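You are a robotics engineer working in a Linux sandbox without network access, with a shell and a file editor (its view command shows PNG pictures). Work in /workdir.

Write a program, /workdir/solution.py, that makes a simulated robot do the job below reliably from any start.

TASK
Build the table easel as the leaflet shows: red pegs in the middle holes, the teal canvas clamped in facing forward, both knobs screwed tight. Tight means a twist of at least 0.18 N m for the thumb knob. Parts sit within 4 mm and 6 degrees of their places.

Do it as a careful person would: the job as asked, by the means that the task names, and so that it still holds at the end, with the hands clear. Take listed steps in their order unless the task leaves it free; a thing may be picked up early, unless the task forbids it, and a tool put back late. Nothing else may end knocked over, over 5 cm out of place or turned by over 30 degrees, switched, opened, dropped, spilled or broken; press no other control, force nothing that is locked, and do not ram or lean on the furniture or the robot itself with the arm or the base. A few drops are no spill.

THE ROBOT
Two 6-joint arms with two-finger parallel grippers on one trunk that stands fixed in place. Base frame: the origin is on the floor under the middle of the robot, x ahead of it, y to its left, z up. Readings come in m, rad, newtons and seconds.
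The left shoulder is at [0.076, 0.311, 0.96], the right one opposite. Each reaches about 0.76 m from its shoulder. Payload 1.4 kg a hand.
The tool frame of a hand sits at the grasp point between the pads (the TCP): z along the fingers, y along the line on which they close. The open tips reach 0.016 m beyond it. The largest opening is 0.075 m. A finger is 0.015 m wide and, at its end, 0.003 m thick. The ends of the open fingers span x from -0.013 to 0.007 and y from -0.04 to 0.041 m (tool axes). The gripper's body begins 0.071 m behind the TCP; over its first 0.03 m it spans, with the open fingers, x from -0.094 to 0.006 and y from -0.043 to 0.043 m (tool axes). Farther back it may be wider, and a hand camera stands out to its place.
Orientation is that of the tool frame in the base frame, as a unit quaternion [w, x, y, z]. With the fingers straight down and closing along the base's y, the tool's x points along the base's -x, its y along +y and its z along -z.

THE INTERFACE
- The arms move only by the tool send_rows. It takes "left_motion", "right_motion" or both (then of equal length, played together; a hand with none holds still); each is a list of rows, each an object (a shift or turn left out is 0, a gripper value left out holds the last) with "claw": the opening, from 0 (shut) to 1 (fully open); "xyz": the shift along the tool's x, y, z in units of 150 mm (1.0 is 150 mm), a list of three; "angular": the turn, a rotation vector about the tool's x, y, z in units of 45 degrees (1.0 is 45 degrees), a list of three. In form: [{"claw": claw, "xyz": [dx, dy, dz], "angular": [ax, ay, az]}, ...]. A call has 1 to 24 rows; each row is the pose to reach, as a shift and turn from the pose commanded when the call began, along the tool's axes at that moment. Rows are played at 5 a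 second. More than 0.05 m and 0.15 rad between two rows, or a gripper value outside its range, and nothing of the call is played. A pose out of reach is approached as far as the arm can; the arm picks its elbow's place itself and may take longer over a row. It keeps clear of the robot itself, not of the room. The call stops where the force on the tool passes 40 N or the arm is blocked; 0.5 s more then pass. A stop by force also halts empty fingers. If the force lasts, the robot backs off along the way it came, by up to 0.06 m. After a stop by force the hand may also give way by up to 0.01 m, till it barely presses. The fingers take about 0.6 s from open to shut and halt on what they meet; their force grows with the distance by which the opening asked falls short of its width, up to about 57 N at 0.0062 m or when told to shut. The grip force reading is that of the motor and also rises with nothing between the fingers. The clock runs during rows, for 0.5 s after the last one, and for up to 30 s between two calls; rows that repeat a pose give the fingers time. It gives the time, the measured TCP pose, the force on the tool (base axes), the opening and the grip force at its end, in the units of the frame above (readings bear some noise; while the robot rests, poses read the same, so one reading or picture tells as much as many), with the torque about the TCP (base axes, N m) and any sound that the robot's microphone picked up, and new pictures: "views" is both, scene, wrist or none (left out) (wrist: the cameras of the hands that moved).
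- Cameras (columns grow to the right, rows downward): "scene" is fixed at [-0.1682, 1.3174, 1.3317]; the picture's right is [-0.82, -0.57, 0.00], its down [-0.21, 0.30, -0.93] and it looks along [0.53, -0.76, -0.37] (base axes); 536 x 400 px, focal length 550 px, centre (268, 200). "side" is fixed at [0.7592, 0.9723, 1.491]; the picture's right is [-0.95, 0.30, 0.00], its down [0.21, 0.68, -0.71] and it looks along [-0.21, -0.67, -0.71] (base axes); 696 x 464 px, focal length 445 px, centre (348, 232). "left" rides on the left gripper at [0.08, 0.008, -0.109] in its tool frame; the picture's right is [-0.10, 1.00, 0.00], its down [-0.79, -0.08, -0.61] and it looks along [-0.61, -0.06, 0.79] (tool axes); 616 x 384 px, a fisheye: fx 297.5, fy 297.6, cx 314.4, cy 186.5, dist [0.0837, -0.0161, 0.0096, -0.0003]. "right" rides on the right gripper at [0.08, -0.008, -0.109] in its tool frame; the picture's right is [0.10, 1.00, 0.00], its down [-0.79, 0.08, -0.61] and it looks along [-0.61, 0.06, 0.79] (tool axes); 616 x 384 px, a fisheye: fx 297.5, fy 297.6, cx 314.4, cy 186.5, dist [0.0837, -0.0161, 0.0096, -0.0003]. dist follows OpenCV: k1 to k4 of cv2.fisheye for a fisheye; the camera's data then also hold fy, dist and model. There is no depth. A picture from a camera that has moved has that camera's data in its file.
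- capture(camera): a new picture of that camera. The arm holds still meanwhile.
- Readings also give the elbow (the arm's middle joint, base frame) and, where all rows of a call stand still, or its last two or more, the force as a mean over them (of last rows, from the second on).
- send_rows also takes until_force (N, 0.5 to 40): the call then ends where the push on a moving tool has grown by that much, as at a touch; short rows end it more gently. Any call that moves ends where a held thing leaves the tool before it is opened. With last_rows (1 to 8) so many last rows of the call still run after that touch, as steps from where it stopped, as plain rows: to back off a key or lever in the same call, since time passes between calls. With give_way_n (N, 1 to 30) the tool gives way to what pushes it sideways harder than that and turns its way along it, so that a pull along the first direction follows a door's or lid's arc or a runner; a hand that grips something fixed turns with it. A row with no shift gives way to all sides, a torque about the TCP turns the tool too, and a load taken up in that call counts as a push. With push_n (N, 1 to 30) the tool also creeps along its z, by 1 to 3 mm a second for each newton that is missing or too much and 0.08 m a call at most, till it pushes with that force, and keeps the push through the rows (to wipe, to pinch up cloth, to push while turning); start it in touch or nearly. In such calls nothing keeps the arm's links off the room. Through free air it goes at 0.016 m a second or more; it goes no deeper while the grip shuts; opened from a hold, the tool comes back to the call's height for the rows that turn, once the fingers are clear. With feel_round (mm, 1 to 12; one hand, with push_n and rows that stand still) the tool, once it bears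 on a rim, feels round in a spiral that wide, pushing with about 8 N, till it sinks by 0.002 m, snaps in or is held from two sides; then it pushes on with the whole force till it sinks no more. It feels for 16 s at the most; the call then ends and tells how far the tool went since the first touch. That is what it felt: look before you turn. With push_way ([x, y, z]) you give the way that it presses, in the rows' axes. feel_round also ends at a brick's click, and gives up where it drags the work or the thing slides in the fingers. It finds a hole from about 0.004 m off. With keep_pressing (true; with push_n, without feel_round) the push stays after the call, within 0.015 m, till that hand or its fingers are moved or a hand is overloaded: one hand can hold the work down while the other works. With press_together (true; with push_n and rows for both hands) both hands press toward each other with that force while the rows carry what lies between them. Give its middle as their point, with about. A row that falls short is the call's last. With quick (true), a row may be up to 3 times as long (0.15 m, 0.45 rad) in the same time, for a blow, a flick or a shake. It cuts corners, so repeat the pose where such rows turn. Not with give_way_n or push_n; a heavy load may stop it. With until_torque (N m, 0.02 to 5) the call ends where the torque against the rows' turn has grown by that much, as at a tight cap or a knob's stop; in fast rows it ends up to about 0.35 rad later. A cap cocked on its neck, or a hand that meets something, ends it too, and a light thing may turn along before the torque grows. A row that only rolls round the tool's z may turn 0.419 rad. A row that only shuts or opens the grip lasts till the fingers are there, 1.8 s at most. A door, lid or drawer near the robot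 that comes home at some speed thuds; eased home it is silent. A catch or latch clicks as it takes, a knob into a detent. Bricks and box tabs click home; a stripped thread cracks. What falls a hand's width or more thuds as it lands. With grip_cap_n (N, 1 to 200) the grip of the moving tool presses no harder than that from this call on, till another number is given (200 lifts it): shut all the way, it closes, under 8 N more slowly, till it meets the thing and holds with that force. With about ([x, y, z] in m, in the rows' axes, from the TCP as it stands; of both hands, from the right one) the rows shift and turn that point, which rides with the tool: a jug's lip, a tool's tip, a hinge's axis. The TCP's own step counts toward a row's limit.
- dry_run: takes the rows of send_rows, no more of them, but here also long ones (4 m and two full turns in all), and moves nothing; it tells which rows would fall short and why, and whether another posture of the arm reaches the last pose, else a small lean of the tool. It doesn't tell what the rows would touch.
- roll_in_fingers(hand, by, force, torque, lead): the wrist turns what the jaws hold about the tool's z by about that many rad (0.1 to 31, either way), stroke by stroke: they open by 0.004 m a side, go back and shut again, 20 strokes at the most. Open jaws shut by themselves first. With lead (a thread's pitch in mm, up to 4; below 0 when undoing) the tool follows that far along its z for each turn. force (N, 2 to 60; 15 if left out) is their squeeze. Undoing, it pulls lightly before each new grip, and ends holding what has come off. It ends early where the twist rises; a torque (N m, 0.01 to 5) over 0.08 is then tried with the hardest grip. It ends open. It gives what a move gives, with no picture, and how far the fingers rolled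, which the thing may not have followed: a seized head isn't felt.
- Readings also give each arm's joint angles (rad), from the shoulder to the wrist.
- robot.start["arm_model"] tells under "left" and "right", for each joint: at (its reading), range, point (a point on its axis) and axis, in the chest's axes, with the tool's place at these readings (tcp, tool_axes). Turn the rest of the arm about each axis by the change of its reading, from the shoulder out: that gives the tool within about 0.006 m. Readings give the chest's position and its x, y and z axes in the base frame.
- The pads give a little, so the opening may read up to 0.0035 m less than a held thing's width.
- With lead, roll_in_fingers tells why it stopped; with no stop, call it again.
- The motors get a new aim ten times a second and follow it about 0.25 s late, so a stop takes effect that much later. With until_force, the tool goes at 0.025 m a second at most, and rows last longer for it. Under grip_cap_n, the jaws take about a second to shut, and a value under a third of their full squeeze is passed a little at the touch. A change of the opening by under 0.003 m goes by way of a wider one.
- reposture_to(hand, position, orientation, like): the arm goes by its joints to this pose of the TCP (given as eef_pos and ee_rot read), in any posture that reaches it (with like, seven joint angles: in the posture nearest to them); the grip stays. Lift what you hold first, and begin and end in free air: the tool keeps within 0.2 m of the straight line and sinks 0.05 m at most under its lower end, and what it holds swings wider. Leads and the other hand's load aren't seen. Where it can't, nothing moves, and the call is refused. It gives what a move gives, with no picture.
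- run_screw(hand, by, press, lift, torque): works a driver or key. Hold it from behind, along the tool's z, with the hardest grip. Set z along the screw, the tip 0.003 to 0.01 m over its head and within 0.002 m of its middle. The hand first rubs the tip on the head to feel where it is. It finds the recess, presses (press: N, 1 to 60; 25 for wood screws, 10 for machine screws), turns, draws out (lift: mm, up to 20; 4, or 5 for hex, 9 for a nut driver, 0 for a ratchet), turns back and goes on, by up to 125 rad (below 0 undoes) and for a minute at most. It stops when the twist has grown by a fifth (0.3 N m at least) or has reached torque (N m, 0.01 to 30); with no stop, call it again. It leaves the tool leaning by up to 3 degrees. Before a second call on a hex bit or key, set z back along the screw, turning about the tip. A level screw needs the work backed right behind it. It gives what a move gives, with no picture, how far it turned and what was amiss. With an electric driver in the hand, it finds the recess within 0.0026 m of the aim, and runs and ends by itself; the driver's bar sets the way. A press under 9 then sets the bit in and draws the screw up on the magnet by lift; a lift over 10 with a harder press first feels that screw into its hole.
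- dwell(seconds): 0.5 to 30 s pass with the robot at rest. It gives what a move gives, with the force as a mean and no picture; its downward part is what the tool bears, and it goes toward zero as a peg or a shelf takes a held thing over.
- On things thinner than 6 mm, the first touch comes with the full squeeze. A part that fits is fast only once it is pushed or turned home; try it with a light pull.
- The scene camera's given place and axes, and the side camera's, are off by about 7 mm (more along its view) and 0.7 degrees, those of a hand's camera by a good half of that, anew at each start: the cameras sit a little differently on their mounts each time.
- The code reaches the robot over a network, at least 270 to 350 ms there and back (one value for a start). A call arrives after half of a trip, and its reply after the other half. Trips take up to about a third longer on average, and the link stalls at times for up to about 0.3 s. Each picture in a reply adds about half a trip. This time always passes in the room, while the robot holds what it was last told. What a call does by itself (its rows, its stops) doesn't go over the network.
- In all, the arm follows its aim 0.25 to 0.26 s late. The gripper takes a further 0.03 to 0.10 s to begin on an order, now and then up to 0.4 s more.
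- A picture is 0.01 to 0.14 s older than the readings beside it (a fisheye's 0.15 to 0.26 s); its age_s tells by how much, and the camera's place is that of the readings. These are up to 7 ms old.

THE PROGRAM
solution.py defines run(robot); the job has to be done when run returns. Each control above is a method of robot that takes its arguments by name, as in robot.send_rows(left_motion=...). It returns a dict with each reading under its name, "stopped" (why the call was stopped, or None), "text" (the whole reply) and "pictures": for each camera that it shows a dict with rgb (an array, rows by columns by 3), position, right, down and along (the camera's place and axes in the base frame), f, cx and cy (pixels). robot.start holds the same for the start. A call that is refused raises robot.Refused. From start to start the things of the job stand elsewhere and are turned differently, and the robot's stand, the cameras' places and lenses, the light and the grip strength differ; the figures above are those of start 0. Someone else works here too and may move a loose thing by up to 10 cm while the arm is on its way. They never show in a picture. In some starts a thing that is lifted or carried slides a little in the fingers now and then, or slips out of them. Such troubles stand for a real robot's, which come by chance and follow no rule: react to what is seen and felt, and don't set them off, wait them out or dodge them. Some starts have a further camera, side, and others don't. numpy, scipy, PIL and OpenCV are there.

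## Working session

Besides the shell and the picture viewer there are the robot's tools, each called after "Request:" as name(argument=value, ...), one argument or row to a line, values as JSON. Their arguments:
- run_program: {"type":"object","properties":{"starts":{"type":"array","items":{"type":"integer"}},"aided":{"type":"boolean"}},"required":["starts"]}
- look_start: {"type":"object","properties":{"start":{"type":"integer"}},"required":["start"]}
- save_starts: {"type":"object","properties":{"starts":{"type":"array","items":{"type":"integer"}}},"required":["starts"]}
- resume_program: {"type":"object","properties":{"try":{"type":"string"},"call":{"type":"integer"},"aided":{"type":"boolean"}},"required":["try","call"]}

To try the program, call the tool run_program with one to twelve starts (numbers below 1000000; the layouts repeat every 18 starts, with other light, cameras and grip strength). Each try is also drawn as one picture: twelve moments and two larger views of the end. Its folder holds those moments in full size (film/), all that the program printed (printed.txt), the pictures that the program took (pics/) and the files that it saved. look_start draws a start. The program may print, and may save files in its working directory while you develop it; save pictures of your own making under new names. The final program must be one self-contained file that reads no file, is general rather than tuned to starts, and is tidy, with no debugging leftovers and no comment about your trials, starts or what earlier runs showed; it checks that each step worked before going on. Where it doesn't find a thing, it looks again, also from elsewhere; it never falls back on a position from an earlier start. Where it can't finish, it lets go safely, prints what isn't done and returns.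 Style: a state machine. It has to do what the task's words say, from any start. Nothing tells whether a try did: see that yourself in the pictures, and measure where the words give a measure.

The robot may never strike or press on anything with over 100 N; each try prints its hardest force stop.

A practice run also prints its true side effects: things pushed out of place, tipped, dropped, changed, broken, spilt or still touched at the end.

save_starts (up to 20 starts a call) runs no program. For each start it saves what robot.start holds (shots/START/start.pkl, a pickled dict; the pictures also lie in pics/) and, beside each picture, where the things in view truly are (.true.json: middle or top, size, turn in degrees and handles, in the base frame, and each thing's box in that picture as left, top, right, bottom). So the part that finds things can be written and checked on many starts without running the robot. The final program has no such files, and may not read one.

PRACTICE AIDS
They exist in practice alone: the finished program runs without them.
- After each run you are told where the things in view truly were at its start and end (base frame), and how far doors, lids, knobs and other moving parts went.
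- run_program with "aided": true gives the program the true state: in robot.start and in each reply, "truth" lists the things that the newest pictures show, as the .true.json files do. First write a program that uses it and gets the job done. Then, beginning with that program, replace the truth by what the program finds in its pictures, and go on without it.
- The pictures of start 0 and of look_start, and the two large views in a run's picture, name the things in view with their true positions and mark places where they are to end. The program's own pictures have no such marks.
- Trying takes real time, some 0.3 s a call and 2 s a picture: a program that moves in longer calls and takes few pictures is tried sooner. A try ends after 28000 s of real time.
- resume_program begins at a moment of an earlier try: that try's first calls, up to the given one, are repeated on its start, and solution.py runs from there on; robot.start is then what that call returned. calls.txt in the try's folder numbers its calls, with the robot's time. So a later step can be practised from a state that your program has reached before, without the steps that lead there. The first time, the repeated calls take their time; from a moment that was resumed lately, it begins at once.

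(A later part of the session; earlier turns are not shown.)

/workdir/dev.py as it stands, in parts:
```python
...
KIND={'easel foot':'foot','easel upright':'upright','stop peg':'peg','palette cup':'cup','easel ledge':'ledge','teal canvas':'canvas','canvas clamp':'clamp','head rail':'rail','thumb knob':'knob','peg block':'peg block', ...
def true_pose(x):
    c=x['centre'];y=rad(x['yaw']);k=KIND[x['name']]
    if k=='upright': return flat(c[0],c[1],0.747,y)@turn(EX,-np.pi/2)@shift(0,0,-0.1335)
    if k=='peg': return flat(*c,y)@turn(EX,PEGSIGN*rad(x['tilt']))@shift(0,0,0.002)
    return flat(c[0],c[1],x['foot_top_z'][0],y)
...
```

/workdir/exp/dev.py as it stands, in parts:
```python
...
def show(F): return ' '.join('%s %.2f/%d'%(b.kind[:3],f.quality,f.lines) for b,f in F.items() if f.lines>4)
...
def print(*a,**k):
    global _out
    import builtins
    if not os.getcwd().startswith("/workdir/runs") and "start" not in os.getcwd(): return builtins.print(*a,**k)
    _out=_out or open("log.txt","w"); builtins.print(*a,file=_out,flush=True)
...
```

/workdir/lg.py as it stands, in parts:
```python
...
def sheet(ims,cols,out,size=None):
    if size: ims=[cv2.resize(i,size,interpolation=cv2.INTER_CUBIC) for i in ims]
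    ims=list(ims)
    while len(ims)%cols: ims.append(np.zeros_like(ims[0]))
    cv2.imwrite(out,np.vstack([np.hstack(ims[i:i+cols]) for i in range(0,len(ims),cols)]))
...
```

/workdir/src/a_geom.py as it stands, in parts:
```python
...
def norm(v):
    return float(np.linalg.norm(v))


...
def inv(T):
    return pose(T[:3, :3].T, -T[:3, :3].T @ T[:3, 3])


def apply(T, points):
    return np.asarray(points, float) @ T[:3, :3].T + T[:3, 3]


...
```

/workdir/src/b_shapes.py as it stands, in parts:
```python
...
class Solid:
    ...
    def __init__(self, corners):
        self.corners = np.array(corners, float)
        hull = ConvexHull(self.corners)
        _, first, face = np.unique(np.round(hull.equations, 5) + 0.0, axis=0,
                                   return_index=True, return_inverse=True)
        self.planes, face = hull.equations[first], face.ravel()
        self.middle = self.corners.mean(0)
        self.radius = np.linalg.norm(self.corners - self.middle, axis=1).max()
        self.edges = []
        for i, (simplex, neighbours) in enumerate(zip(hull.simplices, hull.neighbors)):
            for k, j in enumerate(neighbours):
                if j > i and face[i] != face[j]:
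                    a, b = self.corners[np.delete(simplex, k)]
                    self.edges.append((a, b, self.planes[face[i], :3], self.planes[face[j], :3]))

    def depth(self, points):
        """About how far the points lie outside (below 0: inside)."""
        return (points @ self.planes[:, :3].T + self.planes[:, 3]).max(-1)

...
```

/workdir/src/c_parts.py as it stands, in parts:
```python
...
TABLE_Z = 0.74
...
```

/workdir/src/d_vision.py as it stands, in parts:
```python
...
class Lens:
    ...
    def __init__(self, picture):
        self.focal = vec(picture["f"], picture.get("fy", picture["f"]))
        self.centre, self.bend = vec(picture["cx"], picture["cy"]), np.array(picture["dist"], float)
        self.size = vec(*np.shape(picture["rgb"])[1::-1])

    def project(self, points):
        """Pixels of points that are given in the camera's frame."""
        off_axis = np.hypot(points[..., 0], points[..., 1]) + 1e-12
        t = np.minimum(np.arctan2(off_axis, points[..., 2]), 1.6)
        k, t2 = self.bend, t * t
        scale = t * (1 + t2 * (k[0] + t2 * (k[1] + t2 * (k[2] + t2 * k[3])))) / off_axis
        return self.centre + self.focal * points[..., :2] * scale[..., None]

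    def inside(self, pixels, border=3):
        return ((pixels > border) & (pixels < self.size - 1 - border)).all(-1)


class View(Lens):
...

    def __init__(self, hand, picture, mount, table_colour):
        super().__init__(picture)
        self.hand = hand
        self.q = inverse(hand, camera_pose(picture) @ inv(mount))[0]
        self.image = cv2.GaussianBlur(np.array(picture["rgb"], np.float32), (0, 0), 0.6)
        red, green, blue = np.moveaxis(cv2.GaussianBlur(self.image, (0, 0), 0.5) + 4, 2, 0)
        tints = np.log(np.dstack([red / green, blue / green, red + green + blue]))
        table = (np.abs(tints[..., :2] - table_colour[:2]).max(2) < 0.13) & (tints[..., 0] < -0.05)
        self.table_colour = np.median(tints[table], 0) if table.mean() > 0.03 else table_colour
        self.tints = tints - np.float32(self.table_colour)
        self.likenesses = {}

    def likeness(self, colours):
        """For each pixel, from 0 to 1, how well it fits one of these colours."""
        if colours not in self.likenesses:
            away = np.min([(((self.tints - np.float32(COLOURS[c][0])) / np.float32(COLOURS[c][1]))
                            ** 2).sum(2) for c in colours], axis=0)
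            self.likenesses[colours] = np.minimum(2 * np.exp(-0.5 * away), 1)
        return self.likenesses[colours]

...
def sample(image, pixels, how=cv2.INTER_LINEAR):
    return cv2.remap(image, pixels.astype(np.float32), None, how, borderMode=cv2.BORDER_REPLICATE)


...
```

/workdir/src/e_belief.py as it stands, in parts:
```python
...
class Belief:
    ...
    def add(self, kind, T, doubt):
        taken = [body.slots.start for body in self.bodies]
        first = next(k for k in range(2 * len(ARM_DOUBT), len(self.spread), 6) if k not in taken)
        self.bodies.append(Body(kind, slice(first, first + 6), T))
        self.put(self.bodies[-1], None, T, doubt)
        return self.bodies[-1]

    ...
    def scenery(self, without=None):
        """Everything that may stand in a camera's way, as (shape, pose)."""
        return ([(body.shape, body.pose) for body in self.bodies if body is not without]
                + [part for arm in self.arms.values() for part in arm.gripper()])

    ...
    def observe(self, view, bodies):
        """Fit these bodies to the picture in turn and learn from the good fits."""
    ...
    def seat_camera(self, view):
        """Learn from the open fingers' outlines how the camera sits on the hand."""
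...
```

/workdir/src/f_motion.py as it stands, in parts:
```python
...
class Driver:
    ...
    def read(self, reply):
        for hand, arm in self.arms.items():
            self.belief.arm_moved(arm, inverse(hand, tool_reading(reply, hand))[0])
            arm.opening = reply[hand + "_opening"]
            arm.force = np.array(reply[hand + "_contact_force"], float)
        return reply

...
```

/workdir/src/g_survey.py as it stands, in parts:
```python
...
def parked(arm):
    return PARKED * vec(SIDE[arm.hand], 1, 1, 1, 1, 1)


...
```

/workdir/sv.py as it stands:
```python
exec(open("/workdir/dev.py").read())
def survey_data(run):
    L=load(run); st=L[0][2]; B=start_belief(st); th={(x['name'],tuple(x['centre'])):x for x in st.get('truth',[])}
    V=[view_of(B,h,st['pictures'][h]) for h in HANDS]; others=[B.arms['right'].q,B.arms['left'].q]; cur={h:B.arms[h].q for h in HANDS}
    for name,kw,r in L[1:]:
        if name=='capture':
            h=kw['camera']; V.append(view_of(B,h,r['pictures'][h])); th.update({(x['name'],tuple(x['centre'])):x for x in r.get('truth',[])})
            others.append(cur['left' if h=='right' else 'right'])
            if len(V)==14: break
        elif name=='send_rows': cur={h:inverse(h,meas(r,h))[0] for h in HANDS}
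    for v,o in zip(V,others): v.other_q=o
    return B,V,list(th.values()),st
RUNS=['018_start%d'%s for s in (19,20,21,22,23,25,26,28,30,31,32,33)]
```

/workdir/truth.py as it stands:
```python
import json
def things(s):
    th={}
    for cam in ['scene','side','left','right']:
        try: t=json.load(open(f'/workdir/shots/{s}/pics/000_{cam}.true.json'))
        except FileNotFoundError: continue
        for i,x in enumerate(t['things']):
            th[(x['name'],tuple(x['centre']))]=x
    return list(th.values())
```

View /workdir/tmp/a.png

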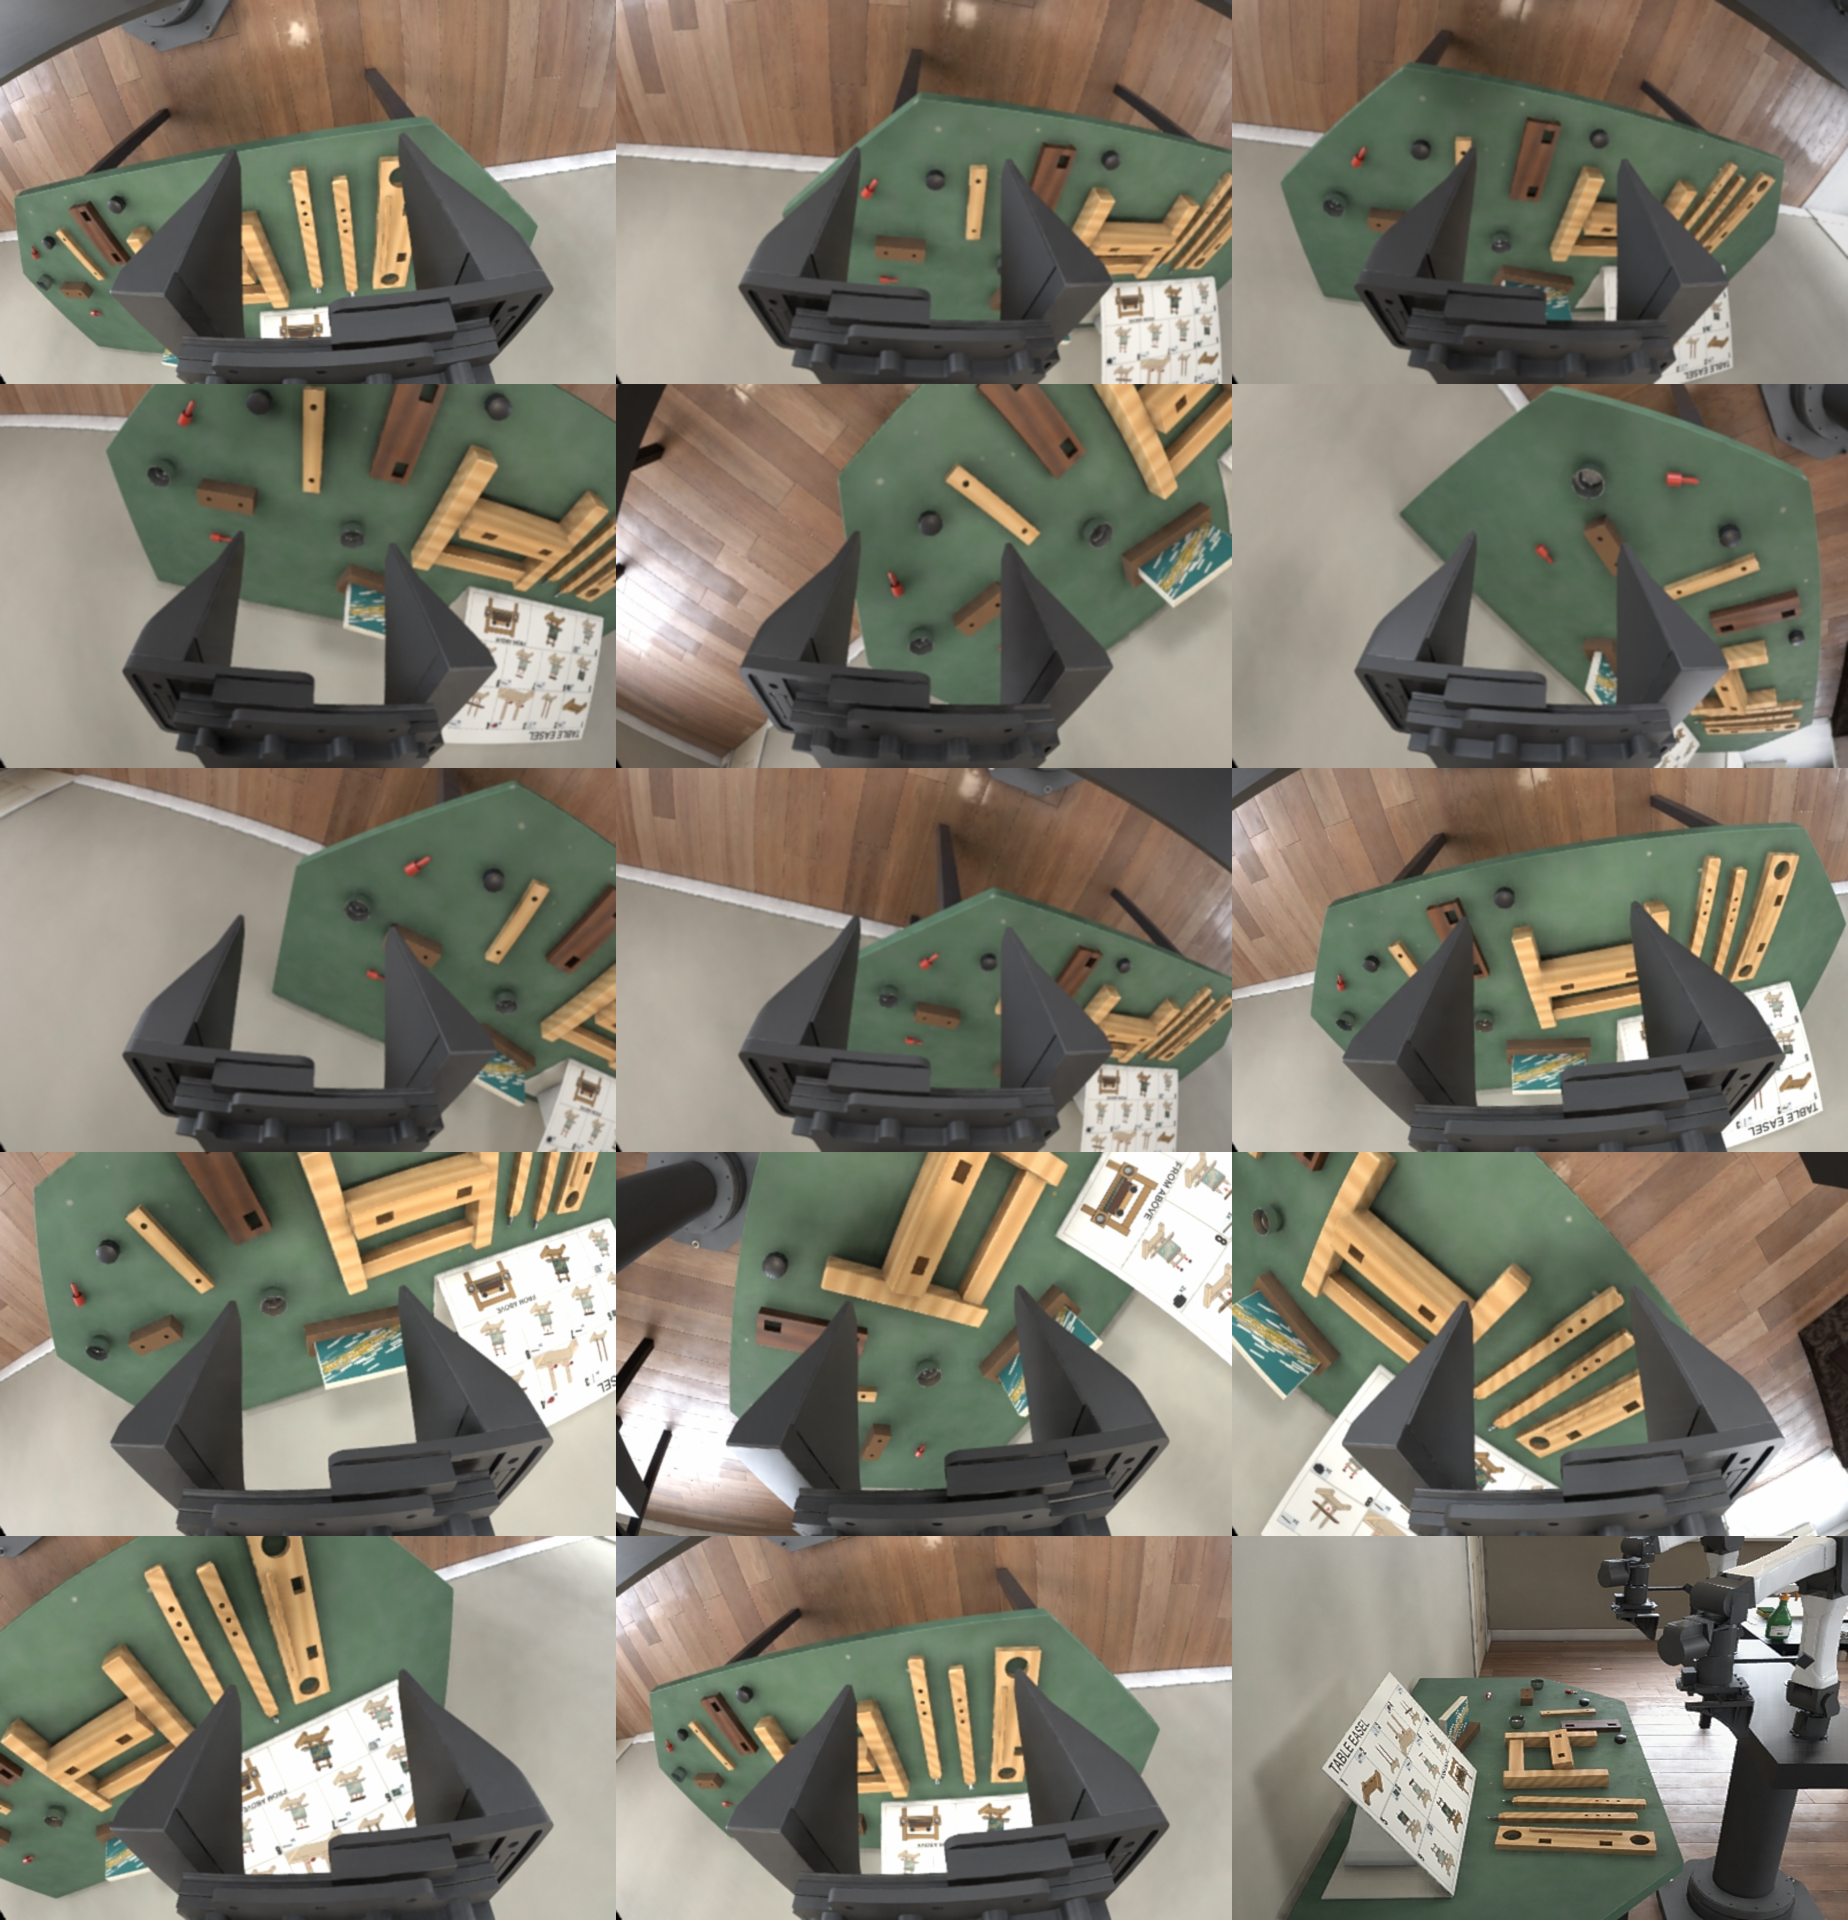

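```bash
cd /workdir; export OMP_NUM_THREADS=1 OPENBLAS_NUM_THREADS=1; cat > src/ga_finding.py <<'E'
# ---------------------------------------------------------------- finding things

PIXEL = 0.002
WHOLE_TABLE = (0.16, 0.94, -0.56, 0.88)
INVENTORY = {"foot": 1, "leaflet": 1, "ledge": 1, "upright": 2, "canvas block": 1, "clamp": 1,
             "rail": 1, "peg block": 1, "peg": 2, "knob": 2, "cup": 2}
# The height over the table at which each thing's outline is plainest.
SECTION = {"foot": 0.026, "leaflet": 0.0, "ledge": 0.0135, "upright": 0.0135, "canvas block": 0.013,
           "clamp": 0.0165, "rail": 0.0115, "peg block": 0.025, "peg": 0.007, "knob": 0.014, "cup": 0.02}


def silhouette(view, camera, placed):
    """The pixels that these placed shapes cover."""
    mask = np.zeros(view.image.shape[:2], np.uint8)
    for shape, T in placed:
        for solid in shape.solids:
            points = apply(inv(camera) @ T, solid.wires)
            points = points[points[:, 2] > 0.005]
            if len(points) > 2:
                cv2.fillConvexPoly(mask, cv2.convexHull(np.round(view.project(points)).astype(np.int32)), 1)
    return cv2.dilate(mask, np.ones((5, 5), np.uint8))


def grid(region, height):
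    x, y = np.meshgrid(np.arange(*region[:2], PIXEL), np.arange(*region[2:], PIXEL), indexing="ij")
    return np.dstack([x, y, np.full(x.shape, TABLE_Z + height)]).astype(np.float32)


def colour_map(belief, views, cells, colours, without=None):
    """How well the pictures show these colours at each cell, where no known thing is in the way."""
    total, weights = np.zeros((2,) + cells.shape[:2], np.float32)
    for view in views:
        camera = belief.camera(view)
        seen = apply(inv(camera), cells)
        pixels = view.project(seen)
        free = 1.0 - silhouette(view, camera, belief.scenery(without))
        weight = view.inside(pixels) * sample(free.astype(np.float32), pixels) / (seen ** 2).sum(2) ** 2
        total += weight * sample(view.likeness(colours), pixels)
        weights += weight
    return total, weights
E
python3 - <<'E'
import re
s=open('/workdir/src/b_shapes.py').read()
s=s.replace("""self.planes[face[j], :3]))

    def depth(self, points):
        \"\"\"About""","""self.planes[face[j], :3]))
        self.wires = np.vstack([np.linspace(a, b, 2 + int(norm(b - a) / 0.02)) for a, b, _, _ in self.edges])

    def depth(self, points):
        \"\"\"About""")
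open('/workdir/src/b_shapes.py','w').write(s)
s=open('/workdir/src/d_vision.py').read()
s=s.replace("""    def __init__(self, hand, picture, mount, table_colour):
        super().__init__(picture)
        self.hand = hand
""","""    def __init__(self, hand, picture, mount, table_colour):
        super().__init__(picture)
        self.hand, self.postures = hand, {}
""")
open('/workdir/src/d_vision.py','w').write(s)
E
cat > t.py <<'E'
exec(open("sv.py").read())
ims=[]
for run in ['018_start25','018_start32']:
    B,V,th,st=survey_data(run)
    for v in V[:2]: B.seat_camera(v)
    for x in th:
        if KIND[x['name']]=='foot': foot=B.add('foot',true_pose(x),(0.01,0.01,2e-4,1e-3,1e-3,0.03))
    for v in V:
        B.arms['left' if v.hand=='right' else 'right'].q=v.other_q
        print(show(B.observe(v,[foot])),end=' ')
    for a in B.arms.values(): a.q=parked(a)
    t=time.process_time()
    row=[]
    for cols,h in [(('wood',),0.0135),(('brown','maroon'),0.02),(('black','steel'),0.018),(('red',),0.007),(('teal',),0.06),(('white',),0.0)]:
        tot,w=colour_map(B,V,grid(WHOLE_TABLE,h),cols,foot)
        m=(tot+0.3)/(w+1); ims.append(cv2.cvtColor((m*255).astype(np.uint8)[::-1,::-1],cv2.COLOR_GRAY2BGR))
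    print(time.process_time()-t)
sheet(ims,3,'tmp/a.png')
E
python3 t.py
```

```text
foo 0.95/35 foo 0.92/113 foo 0.93/101 foo 0.95/154 foo 0.95/76 foo 0.82/76 foo 0.94/66 foo 0.82/86 foo 0.96/119 foo 0.96/148 foo 0.98/162 foo 0.91/154 foo 0.92/135 foo 0.95/70 8.909239503
foo 0.94/116 foo 0.97/113 foo 0.95/107 foo 0.93/157 foo 0.89/63 foo 0.90/87 foo 0.94/63 foo 0.93/95 foo 0.94/159 foo 0.88/127 foo 0.94/183 foo 0.95/168 foo 0.90/146 foo 0.88/85 8.335882796
```

View /workdir/tmp/a.png

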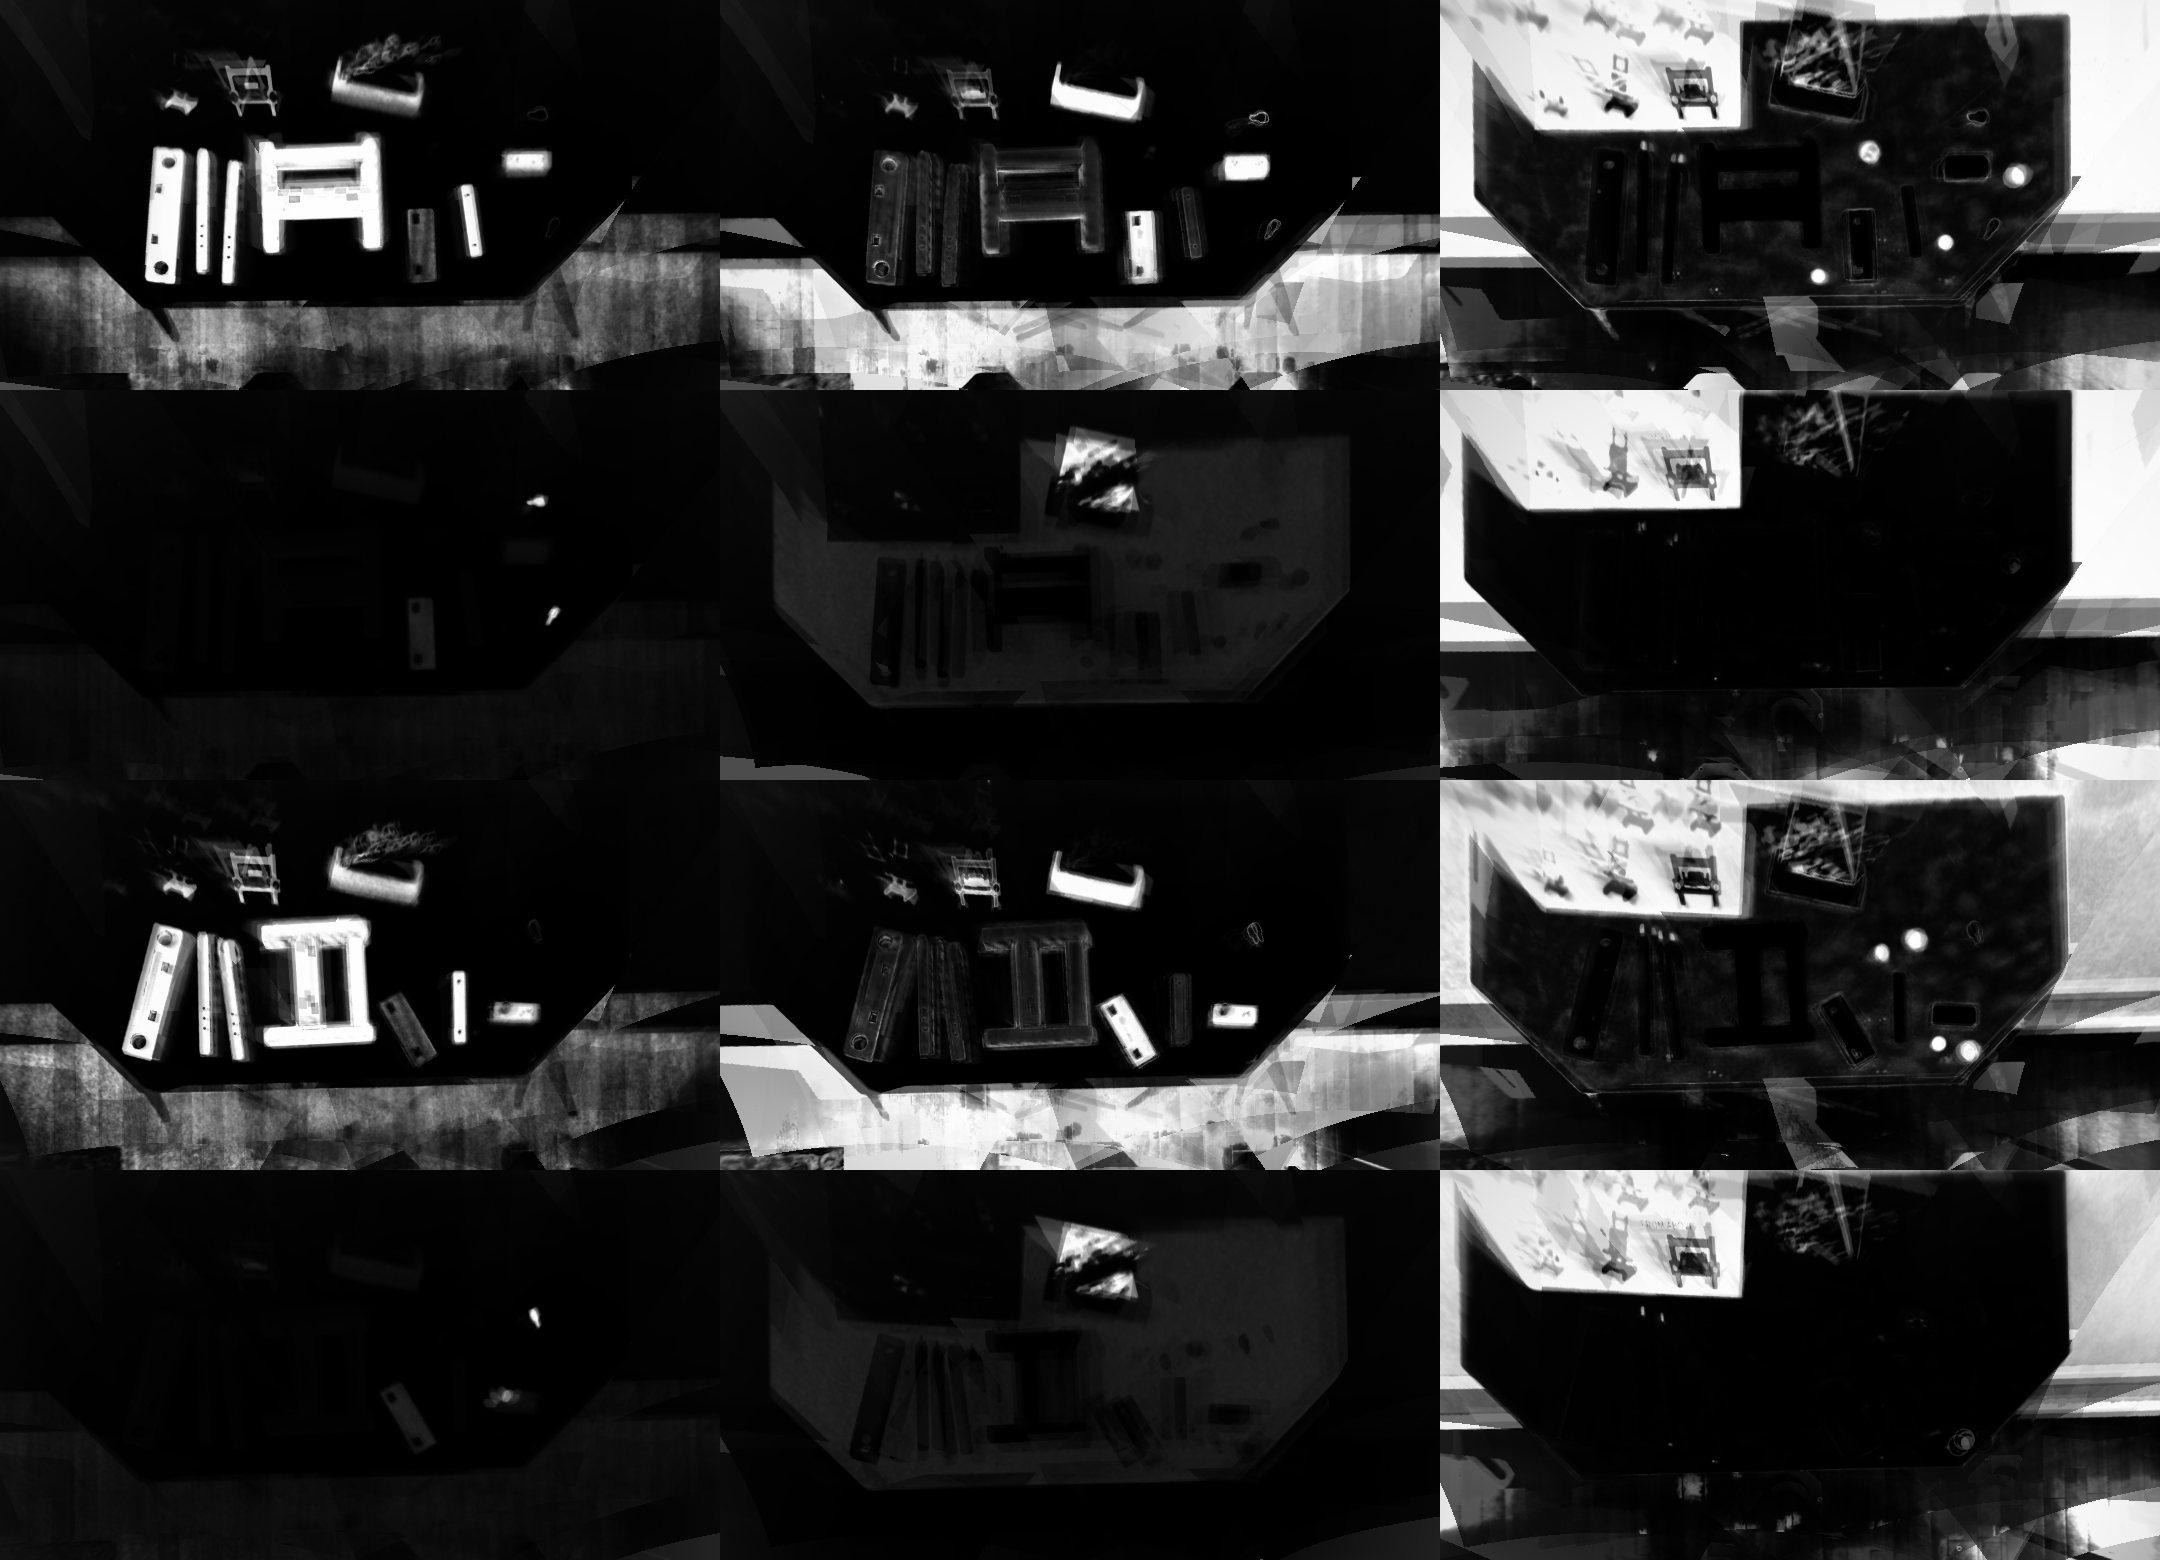

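```bash
cd /workdir; export OMP_NUM_THREADS=1 OPENBLAS_NUM_THREADS=1; cat > t.py <<'E'
exec(open("dev.py").read())
for s in range(18):
    th=things(s); by={}
    for x in th: by.setdefault(KIND[x['name']],[]).append(x)
    g=lambda k:' '.join('(%d,%d,%d|%d,%d)'%(*(np.array(x['centre'])*1e3),x['yaw'],x['tilt']) for x in by.get(k,[]))
    pb=true_pose(by['peg block'][0]) if 'peg block' in by else None
    print(s,len(th),'cv',g('canvas'),'lf',g('leaflet'),'peg',g('peg'),[apply(inv(pb),x['centre'])*1e3 for x in by['peg'] if x['centre'][2]>0.755])
E
python3 t.py
```

```text
0 15 cv (665,-18,797|-90,0) lf  peg (740,46,747|112,90) (578,-293,747|-1,90) []
1 15 cv (653,-84,797|-85,0) lf  peg (570,-119,747|8,90) (466,-279,747|-116,90) []
2 12 cv (664,-68,797|-89,0) lf  peg (580,-92,747|128,90) []
3 13 cv (674,67,797|-99,0) lf  peg (427,-61,747|-73,90) (351,-124,747|-177,90) []
4 14 cv (637,159,797|-91,0) lf  peg (441,-23,747|-157,90) (647,-88,747|105,90) []
5 15 cv (664,-67,797|-112,0) lf  peg (534,-37,747|66,90) (620,-239,747|166,90) []
6 15 cv (565,32,797|-90,0) lf  peg (449,-73,747|104,90) (533,-186,764|-121,0) [array([  23.3,    0.0,   24.0])]
7 13 cv (767,116,797|-102,0) lf  peg (490,-225,747|61,90) (717,-195,747|2,90) []
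8 15 cv (565,82,797|-90,0) lf  peg (659,172,747|-33,90) (581,-83,747|-116,90) []
9 13 cv (636,-75,797|-96,0) lf  peg (507,-145,747|89,90) (501,-277,747|-90,90) []
10 14 cv (615,82,797|-90,0) lf  peg (491,-34,747|-61,90) (369,-67,747|-52,90) []
11 15 cv (622,14,797|-90,0) lf  peg (539,-129,764|15,4) (680,-282,747|25,90) [array([ -21.8,  -20.2,   24.0])]
12 14 cv (737,-62,797|-102,0) lf  peg (563,-40,747|54,90) (643,-294,747|-109,90) []
13 15 cv (615,-118,797|-90,0) lf  peg (530,-170,747|43,90) (735,-366,747|160,90) []
14 14 cv (756,113,797|-103,0) lf  peg (474,-128,764|-94,0) (641,-199,747|112,90) [array([ -24.1,    0.3,   24.0])]
15 14 cv (712,84,797|-113,0) lf  peg (595,-180,764|-157,4) (633,-81,747|174,90) [array([ -32.2,  -20.8,   24.0])]
16 14 cv (571,44,797|-89,0) lf  peg (465,-37,747|-71,90) []
17 15 cv (567,-32,797|-92,0) lf  peg (404,-183,747|-130,90) (544,-309,747|95,90) []
```

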